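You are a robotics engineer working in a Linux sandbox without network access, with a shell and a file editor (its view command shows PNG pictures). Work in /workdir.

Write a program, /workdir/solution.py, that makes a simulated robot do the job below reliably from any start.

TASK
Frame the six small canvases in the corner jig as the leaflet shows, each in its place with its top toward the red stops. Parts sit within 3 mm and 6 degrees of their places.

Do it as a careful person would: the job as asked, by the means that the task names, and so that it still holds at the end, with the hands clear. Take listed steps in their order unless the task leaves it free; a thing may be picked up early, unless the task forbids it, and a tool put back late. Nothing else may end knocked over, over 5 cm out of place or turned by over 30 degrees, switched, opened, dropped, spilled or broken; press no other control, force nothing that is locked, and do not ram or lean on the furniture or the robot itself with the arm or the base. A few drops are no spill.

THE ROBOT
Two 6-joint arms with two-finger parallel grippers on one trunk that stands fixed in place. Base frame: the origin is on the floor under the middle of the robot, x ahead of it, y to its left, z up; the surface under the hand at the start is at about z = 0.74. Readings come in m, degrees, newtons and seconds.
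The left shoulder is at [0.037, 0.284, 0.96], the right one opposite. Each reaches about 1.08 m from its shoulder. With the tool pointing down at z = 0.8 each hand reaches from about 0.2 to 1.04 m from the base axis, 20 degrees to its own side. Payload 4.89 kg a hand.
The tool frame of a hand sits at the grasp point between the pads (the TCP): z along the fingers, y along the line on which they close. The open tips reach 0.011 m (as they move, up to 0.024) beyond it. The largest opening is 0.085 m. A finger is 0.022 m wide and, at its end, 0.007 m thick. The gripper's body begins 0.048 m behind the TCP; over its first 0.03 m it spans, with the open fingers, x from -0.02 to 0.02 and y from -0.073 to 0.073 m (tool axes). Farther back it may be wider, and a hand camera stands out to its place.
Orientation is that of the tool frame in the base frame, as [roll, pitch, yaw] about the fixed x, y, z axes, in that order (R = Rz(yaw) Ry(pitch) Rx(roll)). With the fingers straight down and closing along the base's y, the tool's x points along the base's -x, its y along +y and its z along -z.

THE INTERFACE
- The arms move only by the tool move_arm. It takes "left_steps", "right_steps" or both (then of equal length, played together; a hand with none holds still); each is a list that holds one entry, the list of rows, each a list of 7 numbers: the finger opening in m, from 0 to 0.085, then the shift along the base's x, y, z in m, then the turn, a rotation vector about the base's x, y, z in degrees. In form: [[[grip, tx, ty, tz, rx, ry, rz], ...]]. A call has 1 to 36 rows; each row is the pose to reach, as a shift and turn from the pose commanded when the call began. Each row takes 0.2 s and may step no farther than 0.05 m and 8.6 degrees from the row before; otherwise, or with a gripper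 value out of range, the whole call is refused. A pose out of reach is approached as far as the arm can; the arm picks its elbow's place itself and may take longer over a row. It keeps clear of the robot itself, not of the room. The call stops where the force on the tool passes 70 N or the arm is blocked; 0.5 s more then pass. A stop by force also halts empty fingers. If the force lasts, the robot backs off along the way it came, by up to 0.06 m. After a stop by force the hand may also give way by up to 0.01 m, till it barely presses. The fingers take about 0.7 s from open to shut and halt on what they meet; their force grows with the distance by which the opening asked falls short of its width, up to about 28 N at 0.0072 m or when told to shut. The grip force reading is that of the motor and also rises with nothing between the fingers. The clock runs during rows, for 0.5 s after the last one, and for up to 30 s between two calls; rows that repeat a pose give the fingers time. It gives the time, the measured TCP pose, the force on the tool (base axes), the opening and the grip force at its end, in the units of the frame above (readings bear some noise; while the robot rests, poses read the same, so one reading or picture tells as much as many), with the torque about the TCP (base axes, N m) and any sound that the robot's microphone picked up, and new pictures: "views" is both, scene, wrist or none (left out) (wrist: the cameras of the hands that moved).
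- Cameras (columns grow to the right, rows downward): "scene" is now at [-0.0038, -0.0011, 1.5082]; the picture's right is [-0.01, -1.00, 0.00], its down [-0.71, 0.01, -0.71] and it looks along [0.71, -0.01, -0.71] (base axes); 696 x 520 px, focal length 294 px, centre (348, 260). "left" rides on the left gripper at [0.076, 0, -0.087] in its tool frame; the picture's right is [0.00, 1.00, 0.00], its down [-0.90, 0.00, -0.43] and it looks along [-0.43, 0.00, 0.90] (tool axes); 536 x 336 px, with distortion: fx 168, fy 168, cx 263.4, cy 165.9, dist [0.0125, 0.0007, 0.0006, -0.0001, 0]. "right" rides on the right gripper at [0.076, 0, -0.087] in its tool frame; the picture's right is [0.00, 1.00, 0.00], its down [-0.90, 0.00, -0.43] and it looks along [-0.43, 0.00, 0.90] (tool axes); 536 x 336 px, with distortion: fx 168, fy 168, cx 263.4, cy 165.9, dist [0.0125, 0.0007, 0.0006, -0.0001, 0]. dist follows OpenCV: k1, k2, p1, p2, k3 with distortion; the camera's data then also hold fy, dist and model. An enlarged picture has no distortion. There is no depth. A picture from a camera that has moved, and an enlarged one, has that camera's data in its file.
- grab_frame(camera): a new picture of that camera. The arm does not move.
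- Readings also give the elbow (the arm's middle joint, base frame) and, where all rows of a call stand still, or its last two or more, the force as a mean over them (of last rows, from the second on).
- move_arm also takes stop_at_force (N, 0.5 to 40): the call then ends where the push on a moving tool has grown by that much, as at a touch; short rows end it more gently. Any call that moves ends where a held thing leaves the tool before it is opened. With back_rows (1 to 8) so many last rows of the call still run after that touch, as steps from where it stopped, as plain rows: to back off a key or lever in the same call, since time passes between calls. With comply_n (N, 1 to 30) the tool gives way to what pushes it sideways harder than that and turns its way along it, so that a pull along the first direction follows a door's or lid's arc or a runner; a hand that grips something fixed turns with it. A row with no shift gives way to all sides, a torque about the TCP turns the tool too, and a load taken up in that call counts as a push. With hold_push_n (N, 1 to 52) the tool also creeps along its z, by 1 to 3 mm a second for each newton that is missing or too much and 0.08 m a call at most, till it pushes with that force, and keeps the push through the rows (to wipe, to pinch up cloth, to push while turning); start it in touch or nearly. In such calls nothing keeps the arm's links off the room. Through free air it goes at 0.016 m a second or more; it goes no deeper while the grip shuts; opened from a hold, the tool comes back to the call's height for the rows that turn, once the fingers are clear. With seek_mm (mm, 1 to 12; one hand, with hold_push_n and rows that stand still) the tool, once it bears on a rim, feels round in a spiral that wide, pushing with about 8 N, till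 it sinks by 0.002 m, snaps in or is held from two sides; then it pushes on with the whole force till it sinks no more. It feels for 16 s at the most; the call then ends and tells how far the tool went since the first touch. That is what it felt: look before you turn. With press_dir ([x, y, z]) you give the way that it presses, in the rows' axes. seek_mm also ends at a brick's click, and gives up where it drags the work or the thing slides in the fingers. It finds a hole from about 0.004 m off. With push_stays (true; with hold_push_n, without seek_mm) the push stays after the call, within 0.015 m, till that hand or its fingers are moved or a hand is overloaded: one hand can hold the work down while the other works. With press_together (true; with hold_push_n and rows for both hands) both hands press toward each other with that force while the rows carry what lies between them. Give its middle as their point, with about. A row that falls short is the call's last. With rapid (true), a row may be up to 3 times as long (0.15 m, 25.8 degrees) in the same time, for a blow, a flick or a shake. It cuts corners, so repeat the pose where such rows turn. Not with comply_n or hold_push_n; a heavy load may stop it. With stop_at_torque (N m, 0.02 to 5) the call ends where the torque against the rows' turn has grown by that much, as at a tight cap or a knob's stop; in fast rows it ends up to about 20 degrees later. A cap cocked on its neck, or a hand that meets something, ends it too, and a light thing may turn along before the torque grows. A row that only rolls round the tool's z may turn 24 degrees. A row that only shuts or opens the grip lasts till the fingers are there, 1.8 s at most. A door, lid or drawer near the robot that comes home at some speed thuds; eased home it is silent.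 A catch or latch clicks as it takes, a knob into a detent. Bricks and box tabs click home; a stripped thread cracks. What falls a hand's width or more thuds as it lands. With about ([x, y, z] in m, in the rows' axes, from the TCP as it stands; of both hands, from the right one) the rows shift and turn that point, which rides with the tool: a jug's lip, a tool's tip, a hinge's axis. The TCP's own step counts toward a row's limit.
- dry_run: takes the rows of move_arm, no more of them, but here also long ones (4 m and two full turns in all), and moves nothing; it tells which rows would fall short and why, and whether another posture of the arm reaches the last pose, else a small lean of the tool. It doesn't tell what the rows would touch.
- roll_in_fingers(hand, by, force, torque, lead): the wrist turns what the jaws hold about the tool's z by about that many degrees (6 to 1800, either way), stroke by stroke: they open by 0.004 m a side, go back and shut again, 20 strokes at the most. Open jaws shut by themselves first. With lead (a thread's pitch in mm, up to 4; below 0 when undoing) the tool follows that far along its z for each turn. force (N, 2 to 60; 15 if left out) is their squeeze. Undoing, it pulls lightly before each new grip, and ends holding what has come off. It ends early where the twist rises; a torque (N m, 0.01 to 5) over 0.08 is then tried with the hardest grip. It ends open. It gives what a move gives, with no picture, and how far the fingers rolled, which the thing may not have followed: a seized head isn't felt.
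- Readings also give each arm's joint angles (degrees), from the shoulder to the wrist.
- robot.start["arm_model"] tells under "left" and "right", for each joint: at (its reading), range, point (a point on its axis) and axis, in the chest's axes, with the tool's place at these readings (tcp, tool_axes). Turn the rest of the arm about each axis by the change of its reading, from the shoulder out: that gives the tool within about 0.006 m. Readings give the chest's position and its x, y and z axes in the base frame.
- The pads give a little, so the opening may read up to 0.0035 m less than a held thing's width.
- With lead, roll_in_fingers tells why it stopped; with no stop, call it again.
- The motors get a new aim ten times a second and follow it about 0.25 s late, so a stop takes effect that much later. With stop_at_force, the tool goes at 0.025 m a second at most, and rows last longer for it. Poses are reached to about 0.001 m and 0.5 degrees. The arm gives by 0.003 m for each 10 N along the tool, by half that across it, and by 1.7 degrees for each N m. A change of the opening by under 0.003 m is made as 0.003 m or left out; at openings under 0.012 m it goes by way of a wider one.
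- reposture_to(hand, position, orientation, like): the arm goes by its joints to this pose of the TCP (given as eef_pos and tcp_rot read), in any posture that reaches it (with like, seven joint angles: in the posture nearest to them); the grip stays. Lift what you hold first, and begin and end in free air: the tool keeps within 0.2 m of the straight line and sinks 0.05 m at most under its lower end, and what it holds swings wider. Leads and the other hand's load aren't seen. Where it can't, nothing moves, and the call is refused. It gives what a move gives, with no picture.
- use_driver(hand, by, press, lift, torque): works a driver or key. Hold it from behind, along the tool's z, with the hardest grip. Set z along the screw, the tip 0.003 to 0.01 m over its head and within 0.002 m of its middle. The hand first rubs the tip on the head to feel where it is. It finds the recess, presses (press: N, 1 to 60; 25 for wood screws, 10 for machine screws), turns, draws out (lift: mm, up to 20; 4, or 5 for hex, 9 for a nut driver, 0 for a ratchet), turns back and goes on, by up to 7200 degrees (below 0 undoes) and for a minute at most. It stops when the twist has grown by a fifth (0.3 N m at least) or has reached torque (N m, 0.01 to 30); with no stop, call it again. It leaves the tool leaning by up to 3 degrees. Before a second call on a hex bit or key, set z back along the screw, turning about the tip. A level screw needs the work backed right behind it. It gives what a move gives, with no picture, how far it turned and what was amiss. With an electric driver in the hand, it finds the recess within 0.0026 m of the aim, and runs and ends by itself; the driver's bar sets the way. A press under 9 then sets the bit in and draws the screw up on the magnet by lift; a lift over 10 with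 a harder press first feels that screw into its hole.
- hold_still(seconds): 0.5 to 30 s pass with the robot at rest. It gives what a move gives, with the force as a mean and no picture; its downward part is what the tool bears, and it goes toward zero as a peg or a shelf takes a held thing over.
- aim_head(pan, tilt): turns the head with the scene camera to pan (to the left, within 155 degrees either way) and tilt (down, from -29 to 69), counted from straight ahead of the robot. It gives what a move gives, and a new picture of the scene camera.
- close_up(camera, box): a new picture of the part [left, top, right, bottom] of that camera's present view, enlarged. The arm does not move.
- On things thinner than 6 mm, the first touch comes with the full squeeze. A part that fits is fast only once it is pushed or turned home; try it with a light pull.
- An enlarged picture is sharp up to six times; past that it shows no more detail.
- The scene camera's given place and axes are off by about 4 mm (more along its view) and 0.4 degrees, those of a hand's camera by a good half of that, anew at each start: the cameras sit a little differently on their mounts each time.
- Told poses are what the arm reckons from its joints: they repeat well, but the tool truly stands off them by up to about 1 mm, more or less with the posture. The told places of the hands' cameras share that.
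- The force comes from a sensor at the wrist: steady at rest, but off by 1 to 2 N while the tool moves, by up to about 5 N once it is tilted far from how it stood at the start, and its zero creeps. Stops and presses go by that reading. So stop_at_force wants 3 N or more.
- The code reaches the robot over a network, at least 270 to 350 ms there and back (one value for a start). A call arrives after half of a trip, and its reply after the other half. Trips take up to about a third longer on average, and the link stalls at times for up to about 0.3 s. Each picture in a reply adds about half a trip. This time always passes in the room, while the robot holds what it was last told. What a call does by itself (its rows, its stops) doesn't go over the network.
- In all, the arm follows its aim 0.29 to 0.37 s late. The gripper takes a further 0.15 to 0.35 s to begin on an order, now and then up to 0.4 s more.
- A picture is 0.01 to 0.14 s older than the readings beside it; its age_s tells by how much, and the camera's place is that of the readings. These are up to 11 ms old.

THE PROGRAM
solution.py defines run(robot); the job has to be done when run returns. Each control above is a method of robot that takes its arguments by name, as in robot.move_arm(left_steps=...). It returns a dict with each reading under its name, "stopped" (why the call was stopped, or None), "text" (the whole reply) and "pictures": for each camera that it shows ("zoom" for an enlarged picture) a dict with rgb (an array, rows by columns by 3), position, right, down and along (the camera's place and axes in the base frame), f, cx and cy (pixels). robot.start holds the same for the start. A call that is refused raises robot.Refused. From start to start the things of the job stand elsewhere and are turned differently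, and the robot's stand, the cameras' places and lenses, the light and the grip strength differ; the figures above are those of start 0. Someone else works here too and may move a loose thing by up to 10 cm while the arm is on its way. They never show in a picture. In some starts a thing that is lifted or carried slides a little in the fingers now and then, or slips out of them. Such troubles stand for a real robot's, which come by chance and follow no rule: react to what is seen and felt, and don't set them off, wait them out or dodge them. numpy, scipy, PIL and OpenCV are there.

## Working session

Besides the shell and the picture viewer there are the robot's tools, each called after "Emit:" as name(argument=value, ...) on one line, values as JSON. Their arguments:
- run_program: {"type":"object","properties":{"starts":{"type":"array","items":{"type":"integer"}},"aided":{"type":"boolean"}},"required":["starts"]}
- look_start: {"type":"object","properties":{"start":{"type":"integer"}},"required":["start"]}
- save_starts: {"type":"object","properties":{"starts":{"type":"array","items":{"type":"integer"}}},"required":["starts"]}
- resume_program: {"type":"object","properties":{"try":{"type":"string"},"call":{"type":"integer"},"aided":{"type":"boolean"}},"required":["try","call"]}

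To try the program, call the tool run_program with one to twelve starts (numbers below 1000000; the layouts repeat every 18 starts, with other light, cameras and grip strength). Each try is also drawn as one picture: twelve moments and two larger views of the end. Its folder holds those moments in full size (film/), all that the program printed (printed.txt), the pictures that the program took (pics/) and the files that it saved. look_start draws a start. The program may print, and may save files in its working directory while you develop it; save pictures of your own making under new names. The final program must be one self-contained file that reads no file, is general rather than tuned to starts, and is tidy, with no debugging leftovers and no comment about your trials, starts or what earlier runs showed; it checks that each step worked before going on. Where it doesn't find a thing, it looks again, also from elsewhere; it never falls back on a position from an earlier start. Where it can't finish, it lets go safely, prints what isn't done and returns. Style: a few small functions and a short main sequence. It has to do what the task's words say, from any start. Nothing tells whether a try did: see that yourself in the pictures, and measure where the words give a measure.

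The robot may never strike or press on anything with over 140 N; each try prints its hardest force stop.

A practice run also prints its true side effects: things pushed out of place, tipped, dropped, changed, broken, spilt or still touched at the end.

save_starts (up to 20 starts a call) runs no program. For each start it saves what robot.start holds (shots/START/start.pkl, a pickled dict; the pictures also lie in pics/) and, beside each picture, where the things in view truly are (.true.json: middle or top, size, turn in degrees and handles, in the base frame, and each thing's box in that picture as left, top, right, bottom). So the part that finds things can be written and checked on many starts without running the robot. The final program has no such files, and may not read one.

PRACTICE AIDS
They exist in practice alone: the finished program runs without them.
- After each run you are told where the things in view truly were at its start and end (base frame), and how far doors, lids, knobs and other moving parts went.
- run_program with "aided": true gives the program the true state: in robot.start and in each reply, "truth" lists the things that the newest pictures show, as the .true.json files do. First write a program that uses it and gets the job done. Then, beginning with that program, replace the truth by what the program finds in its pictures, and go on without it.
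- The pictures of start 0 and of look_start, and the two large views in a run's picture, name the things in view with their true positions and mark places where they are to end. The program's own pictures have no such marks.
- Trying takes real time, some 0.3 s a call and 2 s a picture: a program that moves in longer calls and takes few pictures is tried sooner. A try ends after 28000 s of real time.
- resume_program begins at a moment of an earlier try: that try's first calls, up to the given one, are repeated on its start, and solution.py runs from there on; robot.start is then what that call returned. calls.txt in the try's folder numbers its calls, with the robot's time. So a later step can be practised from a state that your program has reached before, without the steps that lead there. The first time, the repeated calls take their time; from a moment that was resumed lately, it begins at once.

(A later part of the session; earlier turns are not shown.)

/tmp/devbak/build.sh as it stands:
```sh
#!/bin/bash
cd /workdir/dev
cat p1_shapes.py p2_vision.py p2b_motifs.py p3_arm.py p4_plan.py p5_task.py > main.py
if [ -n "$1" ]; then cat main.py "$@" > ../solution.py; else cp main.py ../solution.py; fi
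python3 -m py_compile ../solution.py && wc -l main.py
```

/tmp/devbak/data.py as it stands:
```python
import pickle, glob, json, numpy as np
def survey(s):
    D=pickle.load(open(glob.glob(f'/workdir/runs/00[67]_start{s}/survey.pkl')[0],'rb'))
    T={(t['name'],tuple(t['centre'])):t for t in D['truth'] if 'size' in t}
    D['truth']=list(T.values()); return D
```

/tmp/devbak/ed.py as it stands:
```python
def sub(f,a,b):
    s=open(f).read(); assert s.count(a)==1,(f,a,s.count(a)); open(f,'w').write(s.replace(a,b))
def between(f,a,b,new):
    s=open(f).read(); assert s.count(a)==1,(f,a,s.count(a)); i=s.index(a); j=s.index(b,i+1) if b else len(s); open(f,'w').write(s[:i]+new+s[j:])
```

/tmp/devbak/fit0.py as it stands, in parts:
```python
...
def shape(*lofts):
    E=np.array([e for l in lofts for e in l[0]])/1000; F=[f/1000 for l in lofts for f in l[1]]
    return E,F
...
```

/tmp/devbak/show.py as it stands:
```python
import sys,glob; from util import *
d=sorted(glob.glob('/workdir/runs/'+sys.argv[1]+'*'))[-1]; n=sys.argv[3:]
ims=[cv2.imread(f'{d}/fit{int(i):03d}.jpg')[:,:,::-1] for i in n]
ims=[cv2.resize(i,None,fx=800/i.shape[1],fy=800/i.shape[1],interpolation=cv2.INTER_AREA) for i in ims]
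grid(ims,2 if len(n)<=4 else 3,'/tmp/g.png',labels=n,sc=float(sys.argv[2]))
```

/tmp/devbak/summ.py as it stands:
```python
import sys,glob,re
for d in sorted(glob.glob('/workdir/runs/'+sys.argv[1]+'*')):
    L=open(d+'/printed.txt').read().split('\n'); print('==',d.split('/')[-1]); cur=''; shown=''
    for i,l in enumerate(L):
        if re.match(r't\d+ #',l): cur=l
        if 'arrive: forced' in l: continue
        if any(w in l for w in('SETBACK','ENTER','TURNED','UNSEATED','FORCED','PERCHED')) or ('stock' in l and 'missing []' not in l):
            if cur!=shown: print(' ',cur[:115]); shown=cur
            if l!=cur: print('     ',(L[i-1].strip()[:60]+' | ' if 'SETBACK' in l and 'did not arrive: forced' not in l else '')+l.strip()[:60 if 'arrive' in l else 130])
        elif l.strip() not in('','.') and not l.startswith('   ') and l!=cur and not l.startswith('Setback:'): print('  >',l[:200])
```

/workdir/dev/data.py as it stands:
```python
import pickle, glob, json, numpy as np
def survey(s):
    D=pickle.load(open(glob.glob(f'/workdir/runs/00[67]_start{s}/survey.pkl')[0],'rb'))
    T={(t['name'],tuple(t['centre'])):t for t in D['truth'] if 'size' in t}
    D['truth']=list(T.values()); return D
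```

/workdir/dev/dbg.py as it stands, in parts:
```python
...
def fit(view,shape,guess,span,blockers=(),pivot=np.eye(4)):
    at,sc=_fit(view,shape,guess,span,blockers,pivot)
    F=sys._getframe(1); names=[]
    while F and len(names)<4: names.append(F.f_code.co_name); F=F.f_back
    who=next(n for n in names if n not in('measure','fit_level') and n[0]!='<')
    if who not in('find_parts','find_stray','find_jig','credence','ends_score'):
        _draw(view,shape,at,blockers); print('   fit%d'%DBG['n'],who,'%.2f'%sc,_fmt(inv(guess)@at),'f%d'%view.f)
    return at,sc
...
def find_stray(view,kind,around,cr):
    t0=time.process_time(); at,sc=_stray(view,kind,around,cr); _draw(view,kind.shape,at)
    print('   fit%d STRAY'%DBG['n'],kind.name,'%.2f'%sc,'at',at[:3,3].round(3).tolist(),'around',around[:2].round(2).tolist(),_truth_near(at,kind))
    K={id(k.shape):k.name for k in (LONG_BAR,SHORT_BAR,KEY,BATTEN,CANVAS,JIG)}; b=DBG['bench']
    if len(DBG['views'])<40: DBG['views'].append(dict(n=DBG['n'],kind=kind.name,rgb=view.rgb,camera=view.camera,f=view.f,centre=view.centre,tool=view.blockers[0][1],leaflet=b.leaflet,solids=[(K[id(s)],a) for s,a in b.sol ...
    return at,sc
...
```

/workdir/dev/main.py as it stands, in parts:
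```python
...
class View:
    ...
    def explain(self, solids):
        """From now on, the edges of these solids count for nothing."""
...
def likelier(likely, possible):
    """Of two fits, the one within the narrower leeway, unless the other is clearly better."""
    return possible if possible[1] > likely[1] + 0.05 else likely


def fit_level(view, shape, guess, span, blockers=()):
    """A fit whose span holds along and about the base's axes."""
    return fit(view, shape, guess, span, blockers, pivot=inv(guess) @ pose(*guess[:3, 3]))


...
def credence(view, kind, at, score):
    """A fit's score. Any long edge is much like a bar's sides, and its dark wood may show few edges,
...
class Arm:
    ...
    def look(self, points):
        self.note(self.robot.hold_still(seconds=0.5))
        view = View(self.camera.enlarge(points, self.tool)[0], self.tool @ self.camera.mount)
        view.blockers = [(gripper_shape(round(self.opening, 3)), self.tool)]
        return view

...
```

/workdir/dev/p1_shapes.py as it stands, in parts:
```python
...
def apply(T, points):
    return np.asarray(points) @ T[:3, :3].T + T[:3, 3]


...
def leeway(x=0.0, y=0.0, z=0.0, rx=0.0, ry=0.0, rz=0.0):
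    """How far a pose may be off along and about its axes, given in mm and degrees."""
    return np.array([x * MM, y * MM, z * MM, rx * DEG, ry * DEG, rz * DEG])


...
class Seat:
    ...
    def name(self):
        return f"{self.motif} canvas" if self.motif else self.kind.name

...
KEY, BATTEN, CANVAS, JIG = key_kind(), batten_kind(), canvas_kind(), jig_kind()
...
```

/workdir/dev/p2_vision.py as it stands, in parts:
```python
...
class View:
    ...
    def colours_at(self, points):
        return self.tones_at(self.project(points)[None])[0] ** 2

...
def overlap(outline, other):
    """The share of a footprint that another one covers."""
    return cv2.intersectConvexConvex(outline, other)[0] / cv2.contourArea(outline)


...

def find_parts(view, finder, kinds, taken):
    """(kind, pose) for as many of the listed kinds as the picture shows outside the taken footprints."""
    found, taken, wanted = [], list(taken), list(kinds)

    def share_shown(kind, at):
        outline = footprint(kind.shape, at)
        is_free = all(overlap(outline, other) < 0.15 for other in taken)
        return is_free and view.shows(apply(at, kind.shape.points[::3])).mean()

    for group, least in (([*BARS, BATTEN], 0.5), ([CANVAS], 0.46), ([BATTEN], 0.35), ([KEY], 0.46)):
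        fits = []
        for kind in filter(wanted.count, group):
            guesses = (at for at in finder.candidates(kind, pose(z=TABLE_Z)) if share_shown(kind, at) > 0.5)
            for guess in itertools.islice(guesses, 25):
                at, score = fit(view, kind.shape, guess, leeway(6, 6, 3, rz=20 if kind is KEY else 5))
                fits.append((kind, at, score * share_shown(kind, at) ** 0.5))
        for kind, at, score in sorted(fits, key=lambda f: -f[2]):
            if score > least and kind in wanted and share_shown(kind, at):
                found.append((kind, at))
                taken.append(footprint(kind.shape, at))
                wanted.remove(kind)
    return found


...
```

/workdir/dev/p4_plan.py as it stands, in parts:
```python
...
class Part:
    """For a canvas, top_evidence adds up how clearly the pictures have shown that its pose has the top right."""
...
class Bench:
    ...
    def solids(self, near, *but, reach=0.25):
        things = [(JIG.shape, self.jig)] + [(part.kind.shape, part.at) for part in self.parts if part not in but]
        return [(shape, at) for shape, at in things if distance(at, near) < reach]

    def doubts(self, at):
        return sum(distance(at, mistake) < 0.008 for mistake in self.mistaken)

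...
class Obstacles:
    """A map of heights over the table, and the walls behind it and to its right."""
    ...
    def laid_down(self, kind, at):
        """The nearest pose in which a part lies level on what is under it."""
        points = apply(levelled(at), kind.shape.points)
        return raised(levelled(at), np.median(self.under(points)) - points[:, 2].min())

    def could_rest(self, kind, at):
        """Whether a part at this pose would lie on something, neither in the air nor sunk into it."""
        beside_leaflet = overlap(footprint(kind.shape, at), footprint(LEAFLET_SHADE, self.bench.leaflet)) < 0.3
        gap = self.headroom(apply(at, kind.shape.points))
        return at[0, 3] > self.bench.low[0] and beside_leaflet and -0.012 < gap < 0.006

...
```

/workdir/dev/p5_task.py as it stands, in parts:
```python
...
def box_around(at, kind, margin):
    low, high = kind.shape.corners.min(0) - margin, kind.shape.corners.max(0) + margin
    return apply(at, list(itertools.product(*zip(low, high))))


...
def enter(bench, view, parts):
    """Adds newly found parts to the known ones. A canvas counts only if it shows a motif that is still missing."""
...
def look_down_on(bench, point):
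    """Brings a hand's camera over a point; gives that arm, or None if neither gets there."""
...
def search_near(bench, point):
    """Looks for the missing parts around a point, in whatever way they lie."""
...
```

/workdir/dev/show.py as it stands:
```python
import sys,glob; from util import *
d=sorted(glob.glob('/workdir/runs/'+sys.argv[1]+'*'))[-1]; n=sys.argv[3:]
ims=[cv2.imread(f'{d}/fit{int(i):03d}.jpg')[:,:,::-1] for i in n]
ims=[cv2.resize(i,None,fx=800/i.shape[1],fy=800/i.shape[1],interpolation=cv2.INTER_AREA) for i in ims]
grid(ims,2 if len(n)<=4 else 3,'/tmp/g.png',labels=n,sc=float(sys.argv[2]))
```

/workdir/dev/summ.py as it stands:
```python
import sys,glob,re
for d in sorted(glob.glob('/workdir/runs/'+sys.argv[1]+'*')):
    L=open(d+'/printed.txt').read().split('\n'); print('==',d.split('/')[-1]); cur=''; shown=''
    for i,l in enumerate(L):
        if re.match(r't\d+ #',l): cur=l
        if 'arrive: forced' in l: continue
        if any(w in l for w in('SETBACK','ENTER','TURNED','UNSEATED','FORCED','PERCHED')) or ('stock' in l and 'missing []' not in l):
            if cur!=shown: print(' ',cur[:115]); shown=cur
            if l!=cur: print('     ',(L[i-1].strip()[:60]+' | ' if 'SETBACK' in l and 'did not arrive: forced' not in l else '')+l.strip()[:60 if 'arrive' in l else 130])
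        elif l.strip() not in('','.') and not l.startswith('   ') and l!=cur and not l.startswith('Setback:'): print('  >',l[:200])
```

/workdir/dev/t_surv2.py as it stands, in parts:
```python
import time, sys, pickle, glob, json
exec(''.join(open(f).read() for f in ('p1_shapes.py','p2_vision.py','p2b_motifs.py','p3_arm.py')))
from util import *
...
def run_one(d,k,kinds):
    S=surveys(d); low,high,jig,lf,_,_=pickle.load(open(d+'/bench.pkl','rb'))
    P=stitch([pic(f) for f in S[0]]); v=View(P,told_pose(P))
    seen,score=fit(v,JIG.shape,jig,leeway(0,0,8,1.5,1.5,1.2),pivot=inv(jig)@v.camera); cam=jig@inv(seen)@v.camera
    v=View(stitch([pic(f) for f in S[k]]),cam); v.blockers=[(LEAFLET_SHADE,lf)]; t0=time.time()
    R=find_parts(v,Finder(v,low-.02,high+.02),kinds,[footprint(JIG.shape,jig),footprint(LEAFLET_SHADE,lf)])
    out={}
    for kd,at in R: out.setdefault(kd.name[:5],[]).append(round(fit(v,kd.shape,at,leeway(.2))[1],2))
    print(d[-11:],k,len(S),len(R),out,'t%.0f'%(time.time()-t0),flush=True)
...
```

```bash
cd /workdir/dev; python3 - <<'E'
from ed import *
between('p5_task.py','def look_again(bench, kind, guess):','def search_near(','''def settle(bench, view, kind, guess):
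    """The pose near the guess in which a part lies, level or leaning, and its credence."""
    obstacles, others = Obstacles(bench), bench.solids(guess)
    leaning = fit(view, kind.shape, guess, leeway(5, 5, 5, 8, 8, 6), others)
    level = fit_level(view, kind.shape, obstacles.laid_down(kind, leaning[0]), leeway(8, 8, 1, rz=6), others)
    at, score = likelier(level, leaning)
    return at, obstacles.could_rest(kind, at) * credence(view, kind, at, score) - 0.06 * bench.doubts(at)


def look_again(bench, kind, guess):
    """Looks down on a pose, and enters the part that lies there, be it so or otherwise."""
    if arm := look_down_on(bench, guess[:3, 3]):
        view = arm.look(box_around(guess, kind, 0.02))
        as_guessed = settle(bench, view, kind, guess)
        view.explain(bench.solids(guess))
        otherwise = settle(bench, view, kind, find_stray(view, kind, guess[:3, 3], Obstacles(bench).could_rest)[0])
        at, score = likelier(as_guessed, otherwise)
        if score > 0.52:
            enter(bench, view, [Part(kind, at)])


''')
E
cat ed.py; grep -n "def settle" -A26 p5_task.py | tail -8; ./build.sh dbg.py; grep -n "FORCED" -A3 ../runs/039_start72/printed.txt | tail -4 | cut -c1-100; sed -n 280,292p ../runs/039_start72/calls.txt;  sed -n '/FORCED at \[-0.063/,/t587/p' ../runs/039_start85/printed.txt | cut -c1-150; sed -n '/FORCED at \[0.027/,/t801/p' ../runs/039_start85/printed.txt | cut -c1-150
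```

```text
def sub(f,a,b):
    s=open(f).read(); assert s.count(a)==1,(f,a,s.count(a)); open(f,'w').write(s.replace(a,b))
def between(f,a,b,new):
    s=open(f).read(); assert s.count(a)==1,(f,a,s.count(a)); i=s.index(a); j=s.index(b,i+1) if b else len(s); open(f,'w').write(s[:i]+new+s[j:])
109-
110-
111-def search_near(bench, point):
112-    """Looks for the missing parts around a point, in whatever way they lie."""
113-    for kind in bench.missing():
114-        if arm := look_down_on(bench, point):
115-            half = 0.1 + kind.shape.corners[:, 0].max()
116-            view = arm.look(point + np.c_[rectangle(half, half), np.zeros(4)])
1543 main.py
173:   FORCED at [-0.046, -0.108, 0.07]
174-   SETBACK the right arm did not arrive: forced
175-Setback: the right arm did not arrive: forced
176-   fit95 inspect 0.80 [0.8 0.4 -0.2|0.0 0.0 0.0] f235
280 513.2 s move_arm
281 514.3 s move_arm
282 516.0 s move_arm
283 517.5 s move_arm
284 520.7 s move_arm
285 522.6 s move_arm
286 524.4 s hold_still
287 526.3 s move_arm
288 528.0 s move_arm
289 531.8 s move_arm
290 536.8 s move_arm
291 538.1 s hold_still
292 538.4 s close_up
   FORCED at [-0.063, -0.103, 0.07]
   SETBACK the right arm did not arrive: forced
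Setback: the right arm did not arrive: forced
   fit99 inspect 0.75 [-0.4 0.0 -0.3|0.0 0.0 -0.0] f230
   fit100 sits 0.73 [0.0 1.1 -0.3|0.0 0.0 -0.1] f375
   fit101 sits 0.77 [-0.0 1.4 -0.4|1.5 -0.0 -0.1] f375
   fit102 sits 0.72 [-1.4 0.3 0.0|0.0 0.0 -0.0] f263
   fit103 sits 0.73 [-1.5 0.5 0.0|1.0 0.4 0.2] f263
   fit104 sits 0.72 [-0.1 -0.4 0.6|0.0 0.0 0.4] f646
   fit105 sits 0.71 [0.3 1.1 -2.6|0.4 -0.9 0.1] f646
   stock 11 missing [] 0.14
t587 #308 bow tie key right from [0.799, -0.61] w 24 lean 36 skew 0 cant 0 to [0.019, -0.264] STAGE 
   FORCED at [0.027, -0.397, 0.051]
   SETBACK the right arm did not arrive: forced
Setback: the right arm did not arrive: forced
   fit107 inspect 0.76 [-0.3 -0.0 -0.1|0.0 0.0 -0.0] f230
   fit108 sits 0.70 [-0.0 1.3 -0.2|0.0 0.0 -0.1] f372
   fit109 sits 0.73 [-0.2 1.4 -0.2|0.8 -0.3 -0.2] f372
   fit110 sits 0.71 [-1.5 0.2 0.0|0.0 0.0 -0.0] f263
   fit111 sits 0.74 [-1.4 0.4 -0.0|1.0 0.4 0.2] f263
   fit112 sits 0.72 [-0.0 -0.4 0.6|0.0 0.0 0.4] f646
   fit113 sits 0.77 [0.2 -0.4 0.9|0.5 -1.3 -0.0] f646
   stock 11 missing [] 0.14
t641 #336 bow tie key right from [0.799, -0.611] w 24 lean 36 skew 0 cant 0 to [0.019, -0.264] STAGE 
   fit114 sight 0.72 [-1.2 0.0 0.7|0.0 0.0 -0.4] f997
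   #341 guard 6 z 0.7672 [-0.2, -0.5, 0.0]  
   jaws 24.0 asked 16.0 F 22.0
   #346 guard 4 z 0.7673 [-0.2, -0.4, 0.9]  the force on the tool changed by as muc 
   fit115 set_down 0.81 [0.3 0.4 1.0|0.0 0.0 0.0] f980
t674 #350 bow tie key right from [0.785, -0.419] w 13.6 lean 0 skew 0 cant 0 to [0.071, 0.087]  
   fit116 sight 0.66 [-0.4 -0.0 0.2|0.0 0.0 0.1] f832
   #355 guard 6 z 0.7721 [-0.5, 1.4, -0.3]  
   jaws 13.1 asked 0.0 F 26.9
   fit117 measure_hold 0.75 [0.1 0.5 -1.0|-0.1 0.5 0.1] f390
   fit118 measure_hold 0.68 [-0.2 0.4 0.5|-0.3 -1.1 0.0] f390
   fit119 measure_seat 0.55 [0.3 -0.9 0.1|0.0 0.0 -0.4] f390
   fit120 measure_seat 0.75 [-0.1 -0.2 0.1|0.0 0.0 0.0] f390
   fit121 measure_hold 0.72 [0.4 -0.0 -0.5|-0.1 -0.5 -0.0] f698
   fit122 measure_hold 0.72 [0.5 -0.1 -0.6|-0.3 -0.6 -0.0] f698
   #366 guard 8 z 0.7947 [-0.5, 1.4, 0.2]  
   #367 guard 12 z 0.7881 [-2.3, 0.0, 6.6]  
   #368 SEEK None z 0.7813 [0.6, 1.3, 1.5]  it sank and bears again, or is held fro ['the right tool went since the first touch: [-0.0006, 0.0001, -0.
   #373 guard 8 z 0.7877 [-1.9, 0.7, 7.6]  
   fit123 sits 0.67 [-0.2 -0.2 0.6|0.0 0.0 0.6] f774
   fit124 sits 0.74 [-0.3 -0.1 1.0|0.3 -0.3 0.7] f774
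t720 #377 bow tie key left from [0.92, 0.271] w 13.6 lean 0 skew 0 cant 0 to [0.04, 0.196] STAGE 
   fit125 sight 0.69 [0.3 -0.9 -0.5|0.0 0.0 2.8] f858
   #383 guard 6 z 0.7721 [-0.5, 0.4, 0.7]  
   jaws 13.1 asked 0.0 F 27.0
   #388 guard 4 z 0.7711 [-0.1, 0.0, 1.1]  the force on the tool changed by as muc 
   fit126 set_down 0.70 [-0.5 0.3 0.1|0.0 0.0 0.1] f764
t752 #392 bow tie key right from [0.805, 0.04] w 13.6 lean 0 skew 0 cant 0 to [-0.071, -0.087]  
   fit127 sight 0.72 [-0.5 0.4 0.5|0.0 0.0 0.1] f832
   #398 guard 6 z 0.7716 [0.0, 1.3, 0.2]  
   jaws 13.1 asked 0.0 F 26.9
   fit128 measure_hold 0.70 [0.3 0.2 0.0|-0.1 -0.5 0.1] f393
   fit129 measure_hold 0.69 [0.0 0.0 0.3|-0.5 -0.2 -0.0] f393
   fit130 measure_seat 0.77 [0.8 0.5 0.2|0.0 0.0 0.2] f393
   fit131 measure_seat 0.69 [0.7 0.0 0.1|0.0 0.0 -0.1] f393
   fit132 measure_hold 0.63 [0.1 -0.0 -0.1|0.0 -0.2 0.3] f698
   fit133 measure_hold 0.63 [0.1 -0.0 -0.1|0.1 -0.2 0.3] f698
   #409 guard 8 z 0.7942 [-0.2, 1.0, 0.2]  
   #410 guard 12 z 0.7819 [-0.4, 0.9, 0.3]  
   #415 guard 8 z 0.7880 [-0.4, 1.0, 1.1]  the force on the tool changed by as muc 
   fit134 sits 0.69 [0.2 0.2 0.6|0.0 0.0 0.3] f774
   fit135 sits 0.66 [0.4 1.1 0.6|3.5 -0.9 0.8] f774
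t801 #419 bow tie key left from [0.614, 0.582] w 13.6 lean 0 skew 0 cant 0 to [-0.04, 0.196] STAGE 
```

```bash
cd /workdir/dev; python3 - <<'E'
from data import *
import collections
for s in range(18):
    D=survey(s)
    o=[(t['name'],t['centre'],t['size']) for t in D['truth'] if not any(w in t['name'] for w in('bar','key','batten','canvas'))]
    if o: print(s,o)
E
python3 show.py 039_start85 0.55 136; cp /tmp/g.png /tmp/g1.png; python3 show.py 039_start72 0.55 146; python3 - <<'E'
import cv2,numpy as np,glob
a=cv2.imread('/tmp/g1.png');b=cv2.imread('/tmp/g.png')
S=[cv2.resize(cv2.imread(sorted(glob.glob(f'/workdir/runs/039_start{s}/pics/*scene.png'))[1]),(440,329)) for s in (85,72)]
cv2.imwrite('/tmp/g.png',np.vstack([np.hstack([a[:273,:440],b[:273,:440]]),np.hstack(S)]))
E
```

```text
(no output)
```

View /tmp/g.png

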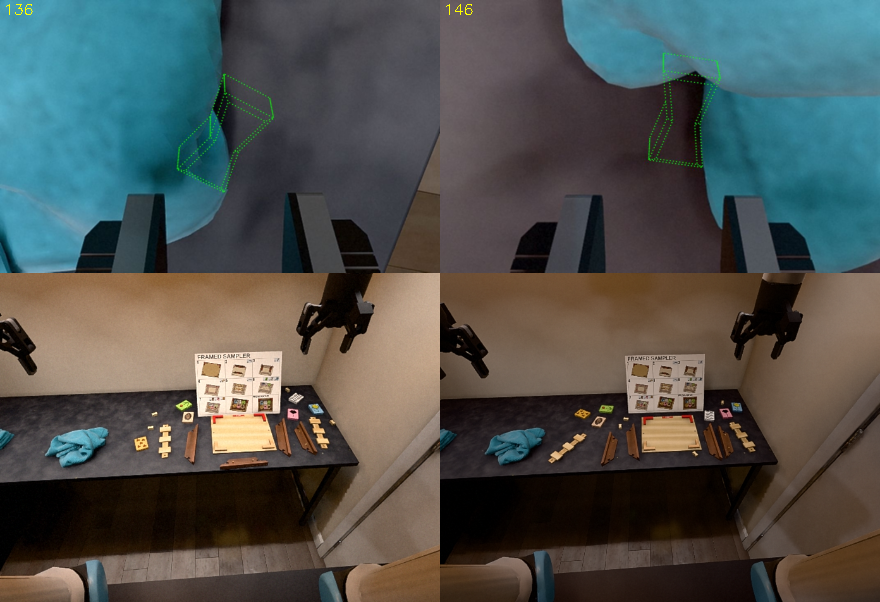

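```bash
cd /workdir/dev; python3 - <<'E'
from ed import *
sub('p2_vision.py','''def find_parts(view, finder, kinds, taken):''','''def has_its_colour(view, kind, at):
    """All parts but the canvases are of wood, which is redder than it is blue."""
    red, _, blue = np.median(view.colours_at(apply(at, kind.shape.points * [0.6, 0.6, 1])), axis=0)
    return kind is CANVAS or red > 1.1 * blue


def find_parts(view, finder, kinds, taken):''')
sub('p2_vision.py','''        is_free = all(overlap(outline, other) < 0.15 for other in taken)
        return is_free and view''','''        is_free = all(overlap(outline, other) < 0.15 for other in taken)
        return is_free and has_its_colour(view, kind, at) and view''')
sub('t_surv2.py','''out.setdefault(kd.name[:5],[]).append(round(fit(v,kd.shape,at,leeway(.2))[1],2))''','''c=np.median(v.colours_at(apply(at,kd.shape.points*[.6,.6,1])),axis=0); kd is CANVAS or out.setdefault(kd.name[:5],[]).append(round(float(c[0]/c[2]),2))''')
E
./build.sh dbg.py; export OMP_NUM_THREADS=1; timeout 550 python3 t_surv2.py 036 037 039 > /tmp/a.txt 2>&1 & timeout 550 python3 t_surv2.py 038 023 027 > /tmp/b.txt 2>&1; wait; cat /tmp/a.txt /tmp/b.txt | cut -c1-230 | tr -d "'"
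```

```text
1549 main.py
036_start54 1 6 16 {short: [3.11, 3.83], long : [3.39, 2.94], batte: [2.27, 2.05], bow t: [1.73, 1.89, 1.71, 1.51]} t7
036_start55 1 3 16 {long : [3.36, 2.55], short: [2.64, 3.76], batte: [2.22, 2.09], bow t: [2.03, 1.49, 1.75, 1.5]} t7
036_start56 1 3 16 {long : [2.75, 2.04], short: [3.14, 2.48], batte: [2.03, 1.96], bow t: [1.84, 1.82, 1.87, 1.6]} t7
036_start57 1 3 16 {long : [2.77, 3.13], short: [3.47, 2.73], batte: [2.19, 1.98], bow t: [1.75, 1.72, 2.62, 1.48]} t7
036_start58 1 5 16 {long : [2.9, 2.44], short: [3.72, 2.38], batte: [2.16, 1.93], bow t: [1.8, 1.62, 1.52, 1.54]} t7
036_start59 1 3 16 {long : [2.73, 2.43], short: [3.18, 2.74], batte: [2.05, 1.87], bow t: [1.73, 1.64, 1.39, 1.57]} t7
037_start60 1 4 16 {short: [3.17, 4.22], long : [3.65, 2.91], batte: [2.45, 2.23], bow t: [1.98, 1.85, 1.9, 1.68]} t8
037_start61 1 2 16 {long : [2.78, 2.19], short: [3.28, 2.5], batte: [2.02, 1.82], bow t: [2.1, 2.1, 1.44, 1.4]} t7
037_start62 1 3 16 {long : [3.2, 2.51], short: [3.41, 2.53], batte: [2.07, 1.75], bow t: [1.37, 1.29, 2.48, 1.43]} t7
037_start63 1 3 16 {long : [3.54, 2.93], short: [4.08, 2.94], batte: [2.3, 2.09], bow t: [1.81, 1.75, 1.53, 2.26]} t7
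037_start64 1 2 16 {long : [3.24, 2.73], short: [3.58, 4.6], batte: [2.3, 2.01], bow t: [1.85, 1.62, 1.57, 1.63]} t7
037_start65 1 2 16 {long : [2.77, 2.35], short: [3.19, 2.52], batte: [2.02, 1.84], bow t: [1.91, 2.14, 1.91, 1.86]} t6
039_start72 1 12 16 {long : [2.95, 2.52], short: [2.66, 3.32], batte: [2.11, 1.93], bow t: [1.68, 1.87, 1.47, 1.63]} t6
039_start73 1 11 16 {long : [2.95, 2.3], short: [3.27, 2.43], batte: [1.97, 2.03], bow t: [1.96, 1.59, 1.45, 1.45]} t7
039_start75 1 15 16 {long : [2.16, 2.47], short: [2.68, 2.1], batte: [1.85, 1.7], bow t: [1.52, 1.41, 2.08, 1.33]} t8
039_start77 1 13 16 {long : [3.0, 2.6], short: [3.45, 2.98], batte: [2.18, 1.93], bow t: [2.02, 1.56, 1.74, 1.4]} t7
039_start81 1 11 16 {long : [2.9, 2.48], short: [3.47, 2.53], batte: [1.99, 1.86], bow t: [1.93, 1.59, 1.63, 1.43]} t7
039_start85 1 17 16 {long : [3.03, 2.44], short: [3.42, 2.13], batte: [2.1, 1.97], bow t: [2.3, 2.36, 1.87, 2.01]} t8
038_start66 1 4 16 {short: [3.43, 2.72], long : [2.35, 2.79], batte: [2.07, 1.86], bow t: [2.55, 1.94, 1.92, 1.62]} t7
038_start67 1 3 16 {long : [3.29, 2.61], short: [3.71, 2.21], batte: [2.11, 1.95], bow t: [2.53, 2.82, 2.02, 2.32]} t7
038_start68 1 2 16 {short: [3.13, 2.3], long : [2.31, 2.78], batte: [2.02, 1.89], bow t: [1.46, 1.62, 1.43, 1.58]} t7
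038_start69 1 3 16 {long : [3.48, 2.83], short: [4.11, 3.05], batte: [2.3, 2.04], bow t: [1.66, 1.98, 2.3, 1.52]} t8
038_start70 1 3 16 {long : [3.23, 2.26], short: [3.63, 2.68], batte: [2.16, 1.96], bow t: [2.34, 1.57, 2.35, 2.09]} t8
038_start71 1 2 16 {short: [4.01, 2.55], long : [2.85, 3.28], batte: [2.31, 1.93], bow t: [1.69, 1.85, 1.39, 1.8]} t8
/023_start0 1 4 16 {short: [3.51, 4.36], long : [3.81, 3.28], batte: [2.45, 2.19], bow t: [1.8, 1.94, 1.75, 1.57]} t7
023_start10 1 5 16 {long : [3.55, 3.01], short: [3.91, 5.06], batte: [2.4, 2.09], bow t: [2.08, 1.62, 1.67, 1.65]} t8
/023_start6 1 3 16 {short: [2.5, 3.19], long : [2.82, 2.29], batte: [2.04, 1.93], bow t: [1.7, 1.6, 1.64, 1.48]} t7
/023_start7 1 3 16 {long : [3.48, 2.68], short: [4.16, 3.1], batte: [2.3, 2.04], bow t: [2.34, 2.55, 1.57, 1.6]} t7
/023_start8 1 3 16 {long : [3.14, 2.45], short: [3.37, 2.49], batte: [2.08, 1.95], bow t: [1.6, 2.32, 1.54, 1.61]} t7
/023_start9 1 4 16 {long : [3.29, 2.72], short: [3.87, 2.8], batte: [2.22, 2.04], bow t: [1.72, 1.83, 2.31, 1.59]} t6
027_start21 1 15 16 {long : [3.47, 4.06], short: [4.44, 3.41], batte: [2.47, 2.17], bow t: [2.86, 1.81, 1.76, 1.61]} t7
027_start23 1 14 16 {long : [2.99, 2.59], short: [3.55, 3.0], batte: [2.09, 1.88], bow t: [1.43, 1.56, 1.67, 1.96]} t8
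027_start27 1 10 16 {long : [3.4, 2.83], short: [4.14, 2.9], batte: [2.28, 2.11], bow t: [2.6, 1.85, 1.75, 1.62]} t8
027_start31 1 21 16 {long : [2.68, 2.18], short: [3.04, 1.9], batte: [1.95, 1.81], bow t: [1.81, 1.59, 2.03, 1.67]} t9
027_start34 1 12 16 {long : [3.23, 2.28], short: [3.63, 2.7], batte: [2.16, 1.99], bow t: [2.41, 2.31, 2.15, 1.49]} t8
027_start38 1 18 16 {long : [3.07, 2.31], short: [3.56, 2.75], batte: [2.15, 2.09], bow t: [1.95, 1.82, 2.05, 1.98]} t9
```

```bash
cd /workdir/dev; python3 - <<'E'
from ed import *
sub('p2_vision.py','red > 1.1 * blue','red > blue')
E
./build.sh dbg.py; sed -n 415,422p ../runs/039_start85/calls.txt
```

```text
1549 main.py
415 797.0 s move_arm
416 798.2 s move_arm
417 800.0 s move_arm
418 801.3 s hold_still
419 801.6 s close_up
420 807.4 s move_arm
421 811.6 s move_arm
422 812.9 s hold_still
```

Emit:
resume_program(try="039_start72", call=289, aided=true)

```text
start 72: the program ran to its end; ended at 6988 s after 1225 calls; force stops 0; side effects: none; picture: runs/040_start72/film.png
truly, at the start (base frame, m): long frame bar middle [0.71, 0.083, 0.752], turned 7.0 degrees; short frame bar middle [0.673, 0.181, 0.752], turned 174.0 degrees; long frame bar middle [0.689, -0.301, 0.752], turned 0.0 degrees; short frame bar middle [0.681, -0.373, 0.752], turned 176.0 degrees; bow tie key middle [0.615, -0.209, 0.747], turned 29.0 degrees; bow tie key middle [0.993, -0.44, 0.747], turned -18.0 degrees; bow tie key middle [0.823, 0.147, 0.747], turned -176.0 degrees; bow tie key middle [0.88, 0.119, 0.747], turned -103.0 degrees; mounting batten middle [0.696, 0.382, 0.748], turned 143.0 degrees; mounting batten middle [0.717, -0.462, 0.748], turned 11.0 degrees; dandelion canvas middle [0.946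, -0.51, 0.751], turned -99.0 degrees; zebra canvas middle [0.881, -0.336, 0.748], turned -103.0 degrees; ladybird canvas middle [0.976, 0.234, 0.751], turned -10.0 degrees; leopard canvas middle [0.939, 0.361, 0.748], turned 149.0 degrees; ginkgo canvas middle [0.895, -0.432, 0.748], turned -87.0 degrees; knot canvas middle [0.867, 0.262, 0.75], turned 72.0 degrees
truly, at the end (base frame, m): long frame bar middle [0.686, -0.105, 0.761], turned -90.0 degrees; short frame bar middle [0.765, -0.2, 0.761], turned 0.0 degrees; long frame bar middle [0.844, -0.105, 0.761], turned 90.0 degrees; short frame bar middle [0.765, -0.01, 0.761], turned 180.0 degrees; bow tie key middle [0.836, -0.192, 0.756], turned -135.0 degrees; bow tie key middle [0.756, -0.232, 0.761], turned 146.0 degrees; bow tie key middle [0.836, -0.018, 0.756], turned 134.0 degrees; bow tie key middle [0.695, -0.018, 0.756], turned -135.0 degrees; mounting batten middle [0.696, 0.382, 0.748], turned 143.0 degrees; mounting batten middle [0.717, -0.462, 0.748], turned 11.0 degrees; dandelion canvas middle [0.946, -0.51, 0.751], turned -99.0 degrees; zebra canvas middle [0.881, -0.336, 0.748], turned -103.0 degrees; ladybird canvas middle [0.976, 0.234, 0.751], turned -10.0 degrees; leopard canvas middle [0.939, 0.361, 0.748], turned 149.0 degrees; ginkgo canvas middle [0.895, -0.432, 0.748], turned -87.0 degrees; knot canvas middle [0.867, 0.262, 0.75], turned 72.0 degrees
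                                                                                                                                                                                                                                                                                                                                                                                                                                                                                                                                                                                                                                                                                                                                                                                                                                                                                                                                                                                                                                                                                                                                                                                                                                                                                                                                                                                                                                                                                                                                                                                                                                                                                                                                                                                                                                                                                                                                                                                                                                                                                                                                                                                                                                                                                                                                                                                                                                                                                                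                                                                                                  .
```

Emit:
resume_program(try="039_start85", call=419, aided=true)

```text
start 85: the program ran to its end; ended at 11916 s after 2556 calls; force stops 0; side effects: none; picture: runs/041_start85/film.png
truly, at the start (base frame, m): long frame bar middle [0.703, 0.08, 0.752], turned -4.0 degrees; short frame bar middle [0.583, -0.138, 0.752], turned -88.0 degrees; long frame bar middle [0.718, -0.337, 0.752], turned -7.0 degrees; short frame bar middle [0.703, -0.433, 0.752], turned 2.0 degrees; bow tie key middle [0.798, -0.611, 0.747], turned -170.0 degrees; bow tie key middle [1.089, -0.467, 0.747], turned -162.0 degrees; bow tie key middle [0.92, 0.271, 0.747], turned 115.0 degrees; bow tie key middle [0.819, 0.277, 0.747], turned -85.0 degrees; mounting batten middle [0.736, 0.199, 0.748], turned 5.0 degrees; mounting batten middle [0.741, -0.519, 0.748], turned -5.0 degrees; dandelion canvas middle [0.905, -0.566, 0.751], turned -85.0 degrees; zebra canvas middle [1.007, -0.492, 0.748], turned 42.0 degrees; ladybird canvas middle [0.983, 0.125, 0.751], turned 40.0 degrees; leopard canvas middle [0.718, 0.304, 0.748], turned 108.0 degrees; ginkgo canvas middle [0.874, -0.435, 0.748], turned -106.0 degrees; knot canvas middle [0.885, 0.1, 0.75], turned -95.0 degrees
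truly, at the end (base frame, m): long frame bar middle [0.686, -0.155, 0.761], turned -90.0 degrees; short frame bar middle [0.722, 0.04, 0.752], turned 180.0 degrees; long frame bar middle [0.844, -0.155, 0.761], turned 90.0 degrees; short frame bar middle [0.765, -0.25, 0.761], turned 0.0 degrees; bow tie key middle [0.836, -0.068, 0.756], turned 136.0 degrees; bow tie key middle [0.724, -0.339, 0.747], turned 60.0 degrees; bow tie key middle [0.694, -0.242, 0.756], turned 135.0 degrees; bow tie key middle [0.694, -0.068, 0.756], turned -135.0 degrees; mounting batten middle [0.736, 0.199, 0.748], turned 5.0 degrees; mounting batten middle [0.741, -0.519, 0.748], turned -5.0 degrees; dandelion canvas middle [0.905, -0.566, 0.751], turned -85.0 degrees; zebra canvas middle [1.007, -0.492, 0.748], turned 42.0 degrees; ladybird canvas middle [0.983, 0.125, 0.751], turned 40.0 degrees; leopard canvas middle [0.718, 0.304, 0.748], turned 108.0 degrees; ginkgo canvas middle [0.874, -0.435, 0.748], turned -106.0 degrees; knot canvas middle [0.885, 0.1, 0.75], turned -95.0 degrees
                                                                                                                                                                                                                                                                                                                                                                                                                                                                                                                                                                                                                                                                                                                                                                                                                                                                                                                                                                                                                                                                                                                                                                                                                                                                                                                                                          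                                                                                                                                                                                                                                                                                                                                                                                                                                                                                                                                                                                                                                                                                                                                                                                                                                                                                                                                                                                                                                                                                                                                                                                                                                        .
```

```bash
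cd /workdir/dev; python3 summ.py 040 | cut -c1-165 | head -40; python3 summ.py 041 | cut -c1-165 | head -50
```

```text
== 040_start72
      stock 9 missing ['long bar', 'long bar', 'short bar', 'bow tie key', 'bow tie key', 'bow tie key', 'bow tie key'] 0.07
      ENTER short bar in seat level truth [0.765, -0.2, 0.761] off [ 1. -1. -1.] yaw 0.0/179 tilt 0/0
      ENTER bow tie key in seat leaning truth [0.695, -0.018, 0.756] off [ 0. -0.  1.] yaw -135.0/45 tilt 0/6
      ENTER bow tie key in seat leaning truth [0.836, -0.018, 0.756] off [ 0.  1. -0.] yaw 134.0/133 tilt 0/5
      ENTER long bar in  leaning truth [0.844, -0.105, 0.761] off [21. 12. 27.] yaw 90.0/-90 tilt 0/74
      ENTER bow tie key in  level truth [0.756, -0.232, 0.761] off [ 0.  0. -0.] yaw 146.0/15 tilt 90/90
      ENTER long bar in  leaning truth [0.686, -0.105, 0.761] off [-12.  14.  23.] yaw -90.0/-89 tilt 0/78
      ENTER bow tie key in  leaning truth [0.695, -0.018, 0.756] off [175. 272.   7.] yaw -135.0/-22 tilt 0/96
  t1522 #216 long bar left from [0.854, -0.093] w 9 lean 0 skew 0 cant 90 to [0.0, 0.202] STAGE PERCHED
      jaws 0.0 asked 0.0 F 34.1 | SETBACK the long bar was not gripped
      stock 9 missing ['long bar', 'long bar', 'bow tie key', 'bow tie key'] 0.07
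      ENTER long bar in  leaning truth [0.844, -0.105, 0.761] off [24. 11. 16.] yaw 90.0/-90 tilt 0/82
      ENTER bow tie key in seat leaning truth [0.836, -0.192, 0.756] off [ 1. -1.  2.] yaw -135.0/44 tilt 180/6
      ENTER bow tie key in  leaning truth [0.756, -0.232, 0.761] off [  99. -105.    9.] yaw 146.0/19 tilt 90/93
      ENTER long bar in  leaning truth [0.844, -0.105, 0.761] off [  10. -431.    5.] yaw 90.0/7 tilt 0/44
  t2669 #431 long bar right from [0.856, -0.094] w 9 lean 0 skew 0 cant 90 to [0.02, 0.202] STAGE PERCHED
      jaws 0.0 asked 0.0 F 33.7 | SETBACK the long bar was not gripped
      UNSEATED bow tie key
      UNSEATED bow tie key
      UNSEATED bow tie key
      stock 9 missing ['long bar', 'long bar', 'bow tie key', 'bow tie key', 'bow tie key', 'bow tie key'] 0.07
      ENTER bow tie key in seat level truth [0.695, -0.018, 0.756] off [-0. -0.  1.] yaw -135.0/44 tilt 0/0
      ENTER bow tie key in seat leaning truth [0.836, -0.018, 0.756] off [ 1. -0.  1.] yaw 134.0/133 tilt 0/2
      ENTER long bar in  leaning truth [0.844, -0.105, 0.761] off [24. 15. 18.] yaw 90.0/-90 tilt 0/82
      ENTER bow tie key in seat level truth [0.836, -0.192, 0.756] off [ 0. -1.  1.] yaw -135.0/44 tilt 180/1
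      ENTER bow tie key in  leaning truth [0.836, -0.192, 0.756] off [  35. -147.   21.] yaw -135.0/71 tilt 180/89
      ENTER long bar in  leaning truth [0.844, -0.105, 0.761] off [-24.  -6.  43.] yaw 90.0/-89 tilt 0/74
  t3625 #603 long bar left from [0.808, -0.111] w 9 lean 0 skew 0 cant 90 to [0.0, 0.202] STAGE PERCHED
      jaws 0.0 asked 0.0 F 33.9 | SETBACK the long bar was not gripped
      stock 9 missing ['long bar', 'long bar', 'bow tie key'] 0.06
      ENTER long bar in  leaning truth [0.844, -0.105, 0.761] off [24. 13. 27.] yaw 90.0/-90 tilt 0/79
      ENTER bow tie key in  leaning truth [0.836, -0.192, 0.756] off [ 97. 210.   4.] yaw -135.0/84 tilt 180/51
      ENTER long bar in  leaning truth [0.844, -0.105, 0.761] off [74. -2. 32.] yaw 90.0/-90 tilt 0/58
  t4129 #696 long bar left from [0.856, -0.092] w 9 lean 0 skew 0 cant -90 to [0.021, 0.191] STAGE PERCHED
      jaws 0.0 asked 0.0 F 31.6 | SETBACK the long bar was not gripped
      UNSEATED bow tie key
      UNSEATED bow tie key
      stock 9 missing ['long bar', 'long bar', 'bow tie key', 'bow tie key', 'bow tie key'] 0.07
      ENTER bow tie key in seat leaning truth [0.836, -0.018, 0.756] off [ 1. -1. -1.] yaw 134.0/133 tilt 0/7
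== 041_start85
      stock 9 missing ['long bar', 'long bar', 'short bar', 'short bar', 'bow tie key', 'bow tie key', 'bow tie key'] 0.12
      ENTER long bar in  level truth [0.686, -0.155, 0.761] off [65. 96.  5.] yaw -90.0/0 tilt 0/1
      ENTER short bar in seat level truth [0.765, -0.25, 0.761] off [ 0.  0. -0.] yaw 0.0/-179 tilt 0/0
      ENTER short bar in  leaning truth [0.765, -0.25, 0.761] off [100.  90.  28.] yaw 0.0/-90 tilt 0/75
      ENTER bow tie key in  leaning truth [0.694, -0.068, 0.756] off [-0. -1.  6.] yaw -135.0/44 tilt 0/3
      ENTER bow tie key in seat level truth [0.694, -0.242, 0.756] off [ 0. -0.  1.] yaw 135.0/134 tilt 0/0
      ENTER bow tie key in  leaning truth [0.836, -0.068, 0.756] off [ 36. 170.  15.] yaw 135.0/92 tilt 0/78
      ENTER long bar in  leaning truth [0.844, -0.155, 0.761] off [  12. -435.    6.] yaw 90.0/5 tilt 0/49
  t1832 #192 bow tie key left from [0.877, 0.096] w 15.000000000000002 lean 20 skew 20 cant -67 to [0.039, 0.189] STA
  t1869 #196 bow tie key left from [0.872, 0.094] w 13.6 lean -90 skew 0 cant 0 to [0.036, 0.19] STAGE PERCHED
      jaws 0.0 asked 0.0 F 22.1 | SETBACK the bow tie key was not gripped
      stock 8 missing ['long bar', 'long bar', 'short bar', 'bow tie key', 'bow tie key', 'bow tie key'] 0.13
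      ENTER bow tie key in  level truth [0.732, -0.315, 0.747] off [-0. -0.  1.] yaw 28.0/27 tilt 90/89
      ENTER long bar in  leaning truth [0.686, -0.155, 0.761] off [64. 96.  6.] yaw -90.0/0 tilt 0/3
      ENTER bow tie key in  leaning truth [0.694, -0.068, 0.756] off [-1. -0.  9.] yaw -135.0/46 tilt 0/6
      ENTER long bar in  leaning truth [0.844, -0.155, 0.761] off [  -5. -428.   10.] yaw 90.0/6 tilt 0/46
      ENTER short bar in  leaning truth [0.765, -0.06, 0.761] off [ 99. -84.  33.] yaw -180.0/-89 tilt 0/76
      ENTER bow tie key in  leaning truth [0.836, -0.068, 0.756] off [ 48. 159.  16.] yaw 135.0/177 tilt 0/82
  t2330 #276 bow tie key left from [0.884, 0.084] w 15.0 lean 0 skew 0 cant -90 to [0.079, 0.169] STAGE PERCHED
  t2352 #279 bow tie key left from [0.888, 0.085] w 15.0 lean 0 skew 0 cant 90 to [0.079, 0.169] STAGE PERCHED
      jaws 0.0 asked 0.0 F 19.5 | SETBACK the bow tie key was not gripped
      UNSEATED bow tie key
      stock 9 missing ['long bar', 'long bar', 'short bar', 'bow tie key', 'bow tie key', 'bow tie key'] 0.13
      ENTER bow tie key in seat leaning truth [0.694, -0.242, 0.756] off [1. 1. 1.] yaw 135.0/134 tilt 0/7
      ENTER long bar in  leaning truth [0.686, -0.155, 0.761] off [64. 96.  7.] yaw -90.0/0 tilt 0/4
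      ENTER bow tie key in  leaning truth [0.694, -0.068, 0.756] off [-1. -0.  9.] yaw -135.0/46 tilt 0/5
      ENTER long bar in  leaning truth [0.844, -0.155, 0.761] off [  -8. -425.   12.] yaw 90.0/6 tilt 0/45
      ENTER short bar in  leaning truth [0.765, -0.06, 0.761] off [101. -79.  38.] yaw -180.0/-89 tilt 0/78
  t3099 #479 long bar left from [0.75, -0.058] w 10 lean 0 skew 0 cant 0 to [-0.061, 0.196] STAGE PERCHED
  t3137 #495 short bar right from [0.854, -0.139] w 9 lean 0 skew 0 cant 90 to [-0.017, -0.229] STAGE PERCHED
      jaws 0.0 asked 0.0 F 19.7 | SETBACK the short bar was not gripped
      UNSEATED bow tie key
      stock 9 missing ['long bar', 'long bar', 'bow tie key', 'bow tie key', 'bow tie key', 'bow tie key'] 0.13
      ENTER bow tie key in  level truth [0.732, -0.315, 0.747] off [ 0. -0.  1.] yaw 28.0/27 tilt 90/90
      ENTER bow tie key in seat leaning truth [0.694, -0.242, 0.756] off [0. 0. 2.] yaw 135.0/135 tilt 0/3
      ENTER bow tie key in seat leaning truth [0.836, -0.068, 0.756] off [0. 0. 1.] yaw 136.0/135 tilt 0/4
      ENTER bow tie key in seat level truth [0.694, -0.068, 0.756] off [ 0. -0.  1.] yaw -135.0/44 tilt 0/0
      ENTER long bar in  leaning truth [0.844, -0.155, 0.761] off [ 30. -13.  18.] yaw 90.0/89 tilt 0/65
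  t4474 #702 bow tie key right from [0.729, -0.308] w 24.0 lean 81 skew 0 cant 0 to [-0.046, -0.18] STAGE PERCHED
  t4516 #717 bow tie key right from [0.718, -0.335] w 15.0 lean 0 skew 0 cant -90 to [-0.046, -0.18] STAGE PERCHED
  t4541 #731 bow tie key right from [0.719, -0.335] w 15.0 lean 0 skew 0 cant -90 to [-0.046, -0.18] STAGE PERCHED
  t4563 #745 bow tie key right from [0.719, -0.335] w 15.0 lean 0 skew 0 cant -90 to [-0.046, -0.18] STAGE PERCHED
  t4586 #759 bow tie key right from [0.718, -0.334] w 15.0 lean 0 skew 0 cant -90 to [-0.046, -0.18] STAGE PERCHED
  t4609 #773 bow tie key right from [0.719, -0.335] w 15.0 lean 0 skew 0 cant -90 to [-0.046, -0.18] STAGE PERCHED
  t4631 #787 bow tie key right from [0.718, -0.335] w 15.0 lean 0 skew 0 cant -90 to [-0.046, -0.18] STAGE PERCHED
  t4653 #801 bow tie key right from [0.719, -0.335] w 15.0 lean 0 skew 0 cant -90 to [-0.046, -0.18] STAGE PERCHED
  t4675 #815 bow tie key right from [0.718, -0.335] w 15.0 lean 0 skew 0 cant -90 to [-0.046, -0.18] STAGE PERCHED
  t4698 #829 bow tie key right from [0.719, -0.334] w 15.0 lean 0 skew 0 cant -90 to [-0.046, -0.18] STAGE PERCHED
  t4720 #843 bow tie key right from [0.718, -0.335] w 15.0 lean 0 skew 0 cant -90 to [-0.046, -0.18] STAGE PERCHED
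```

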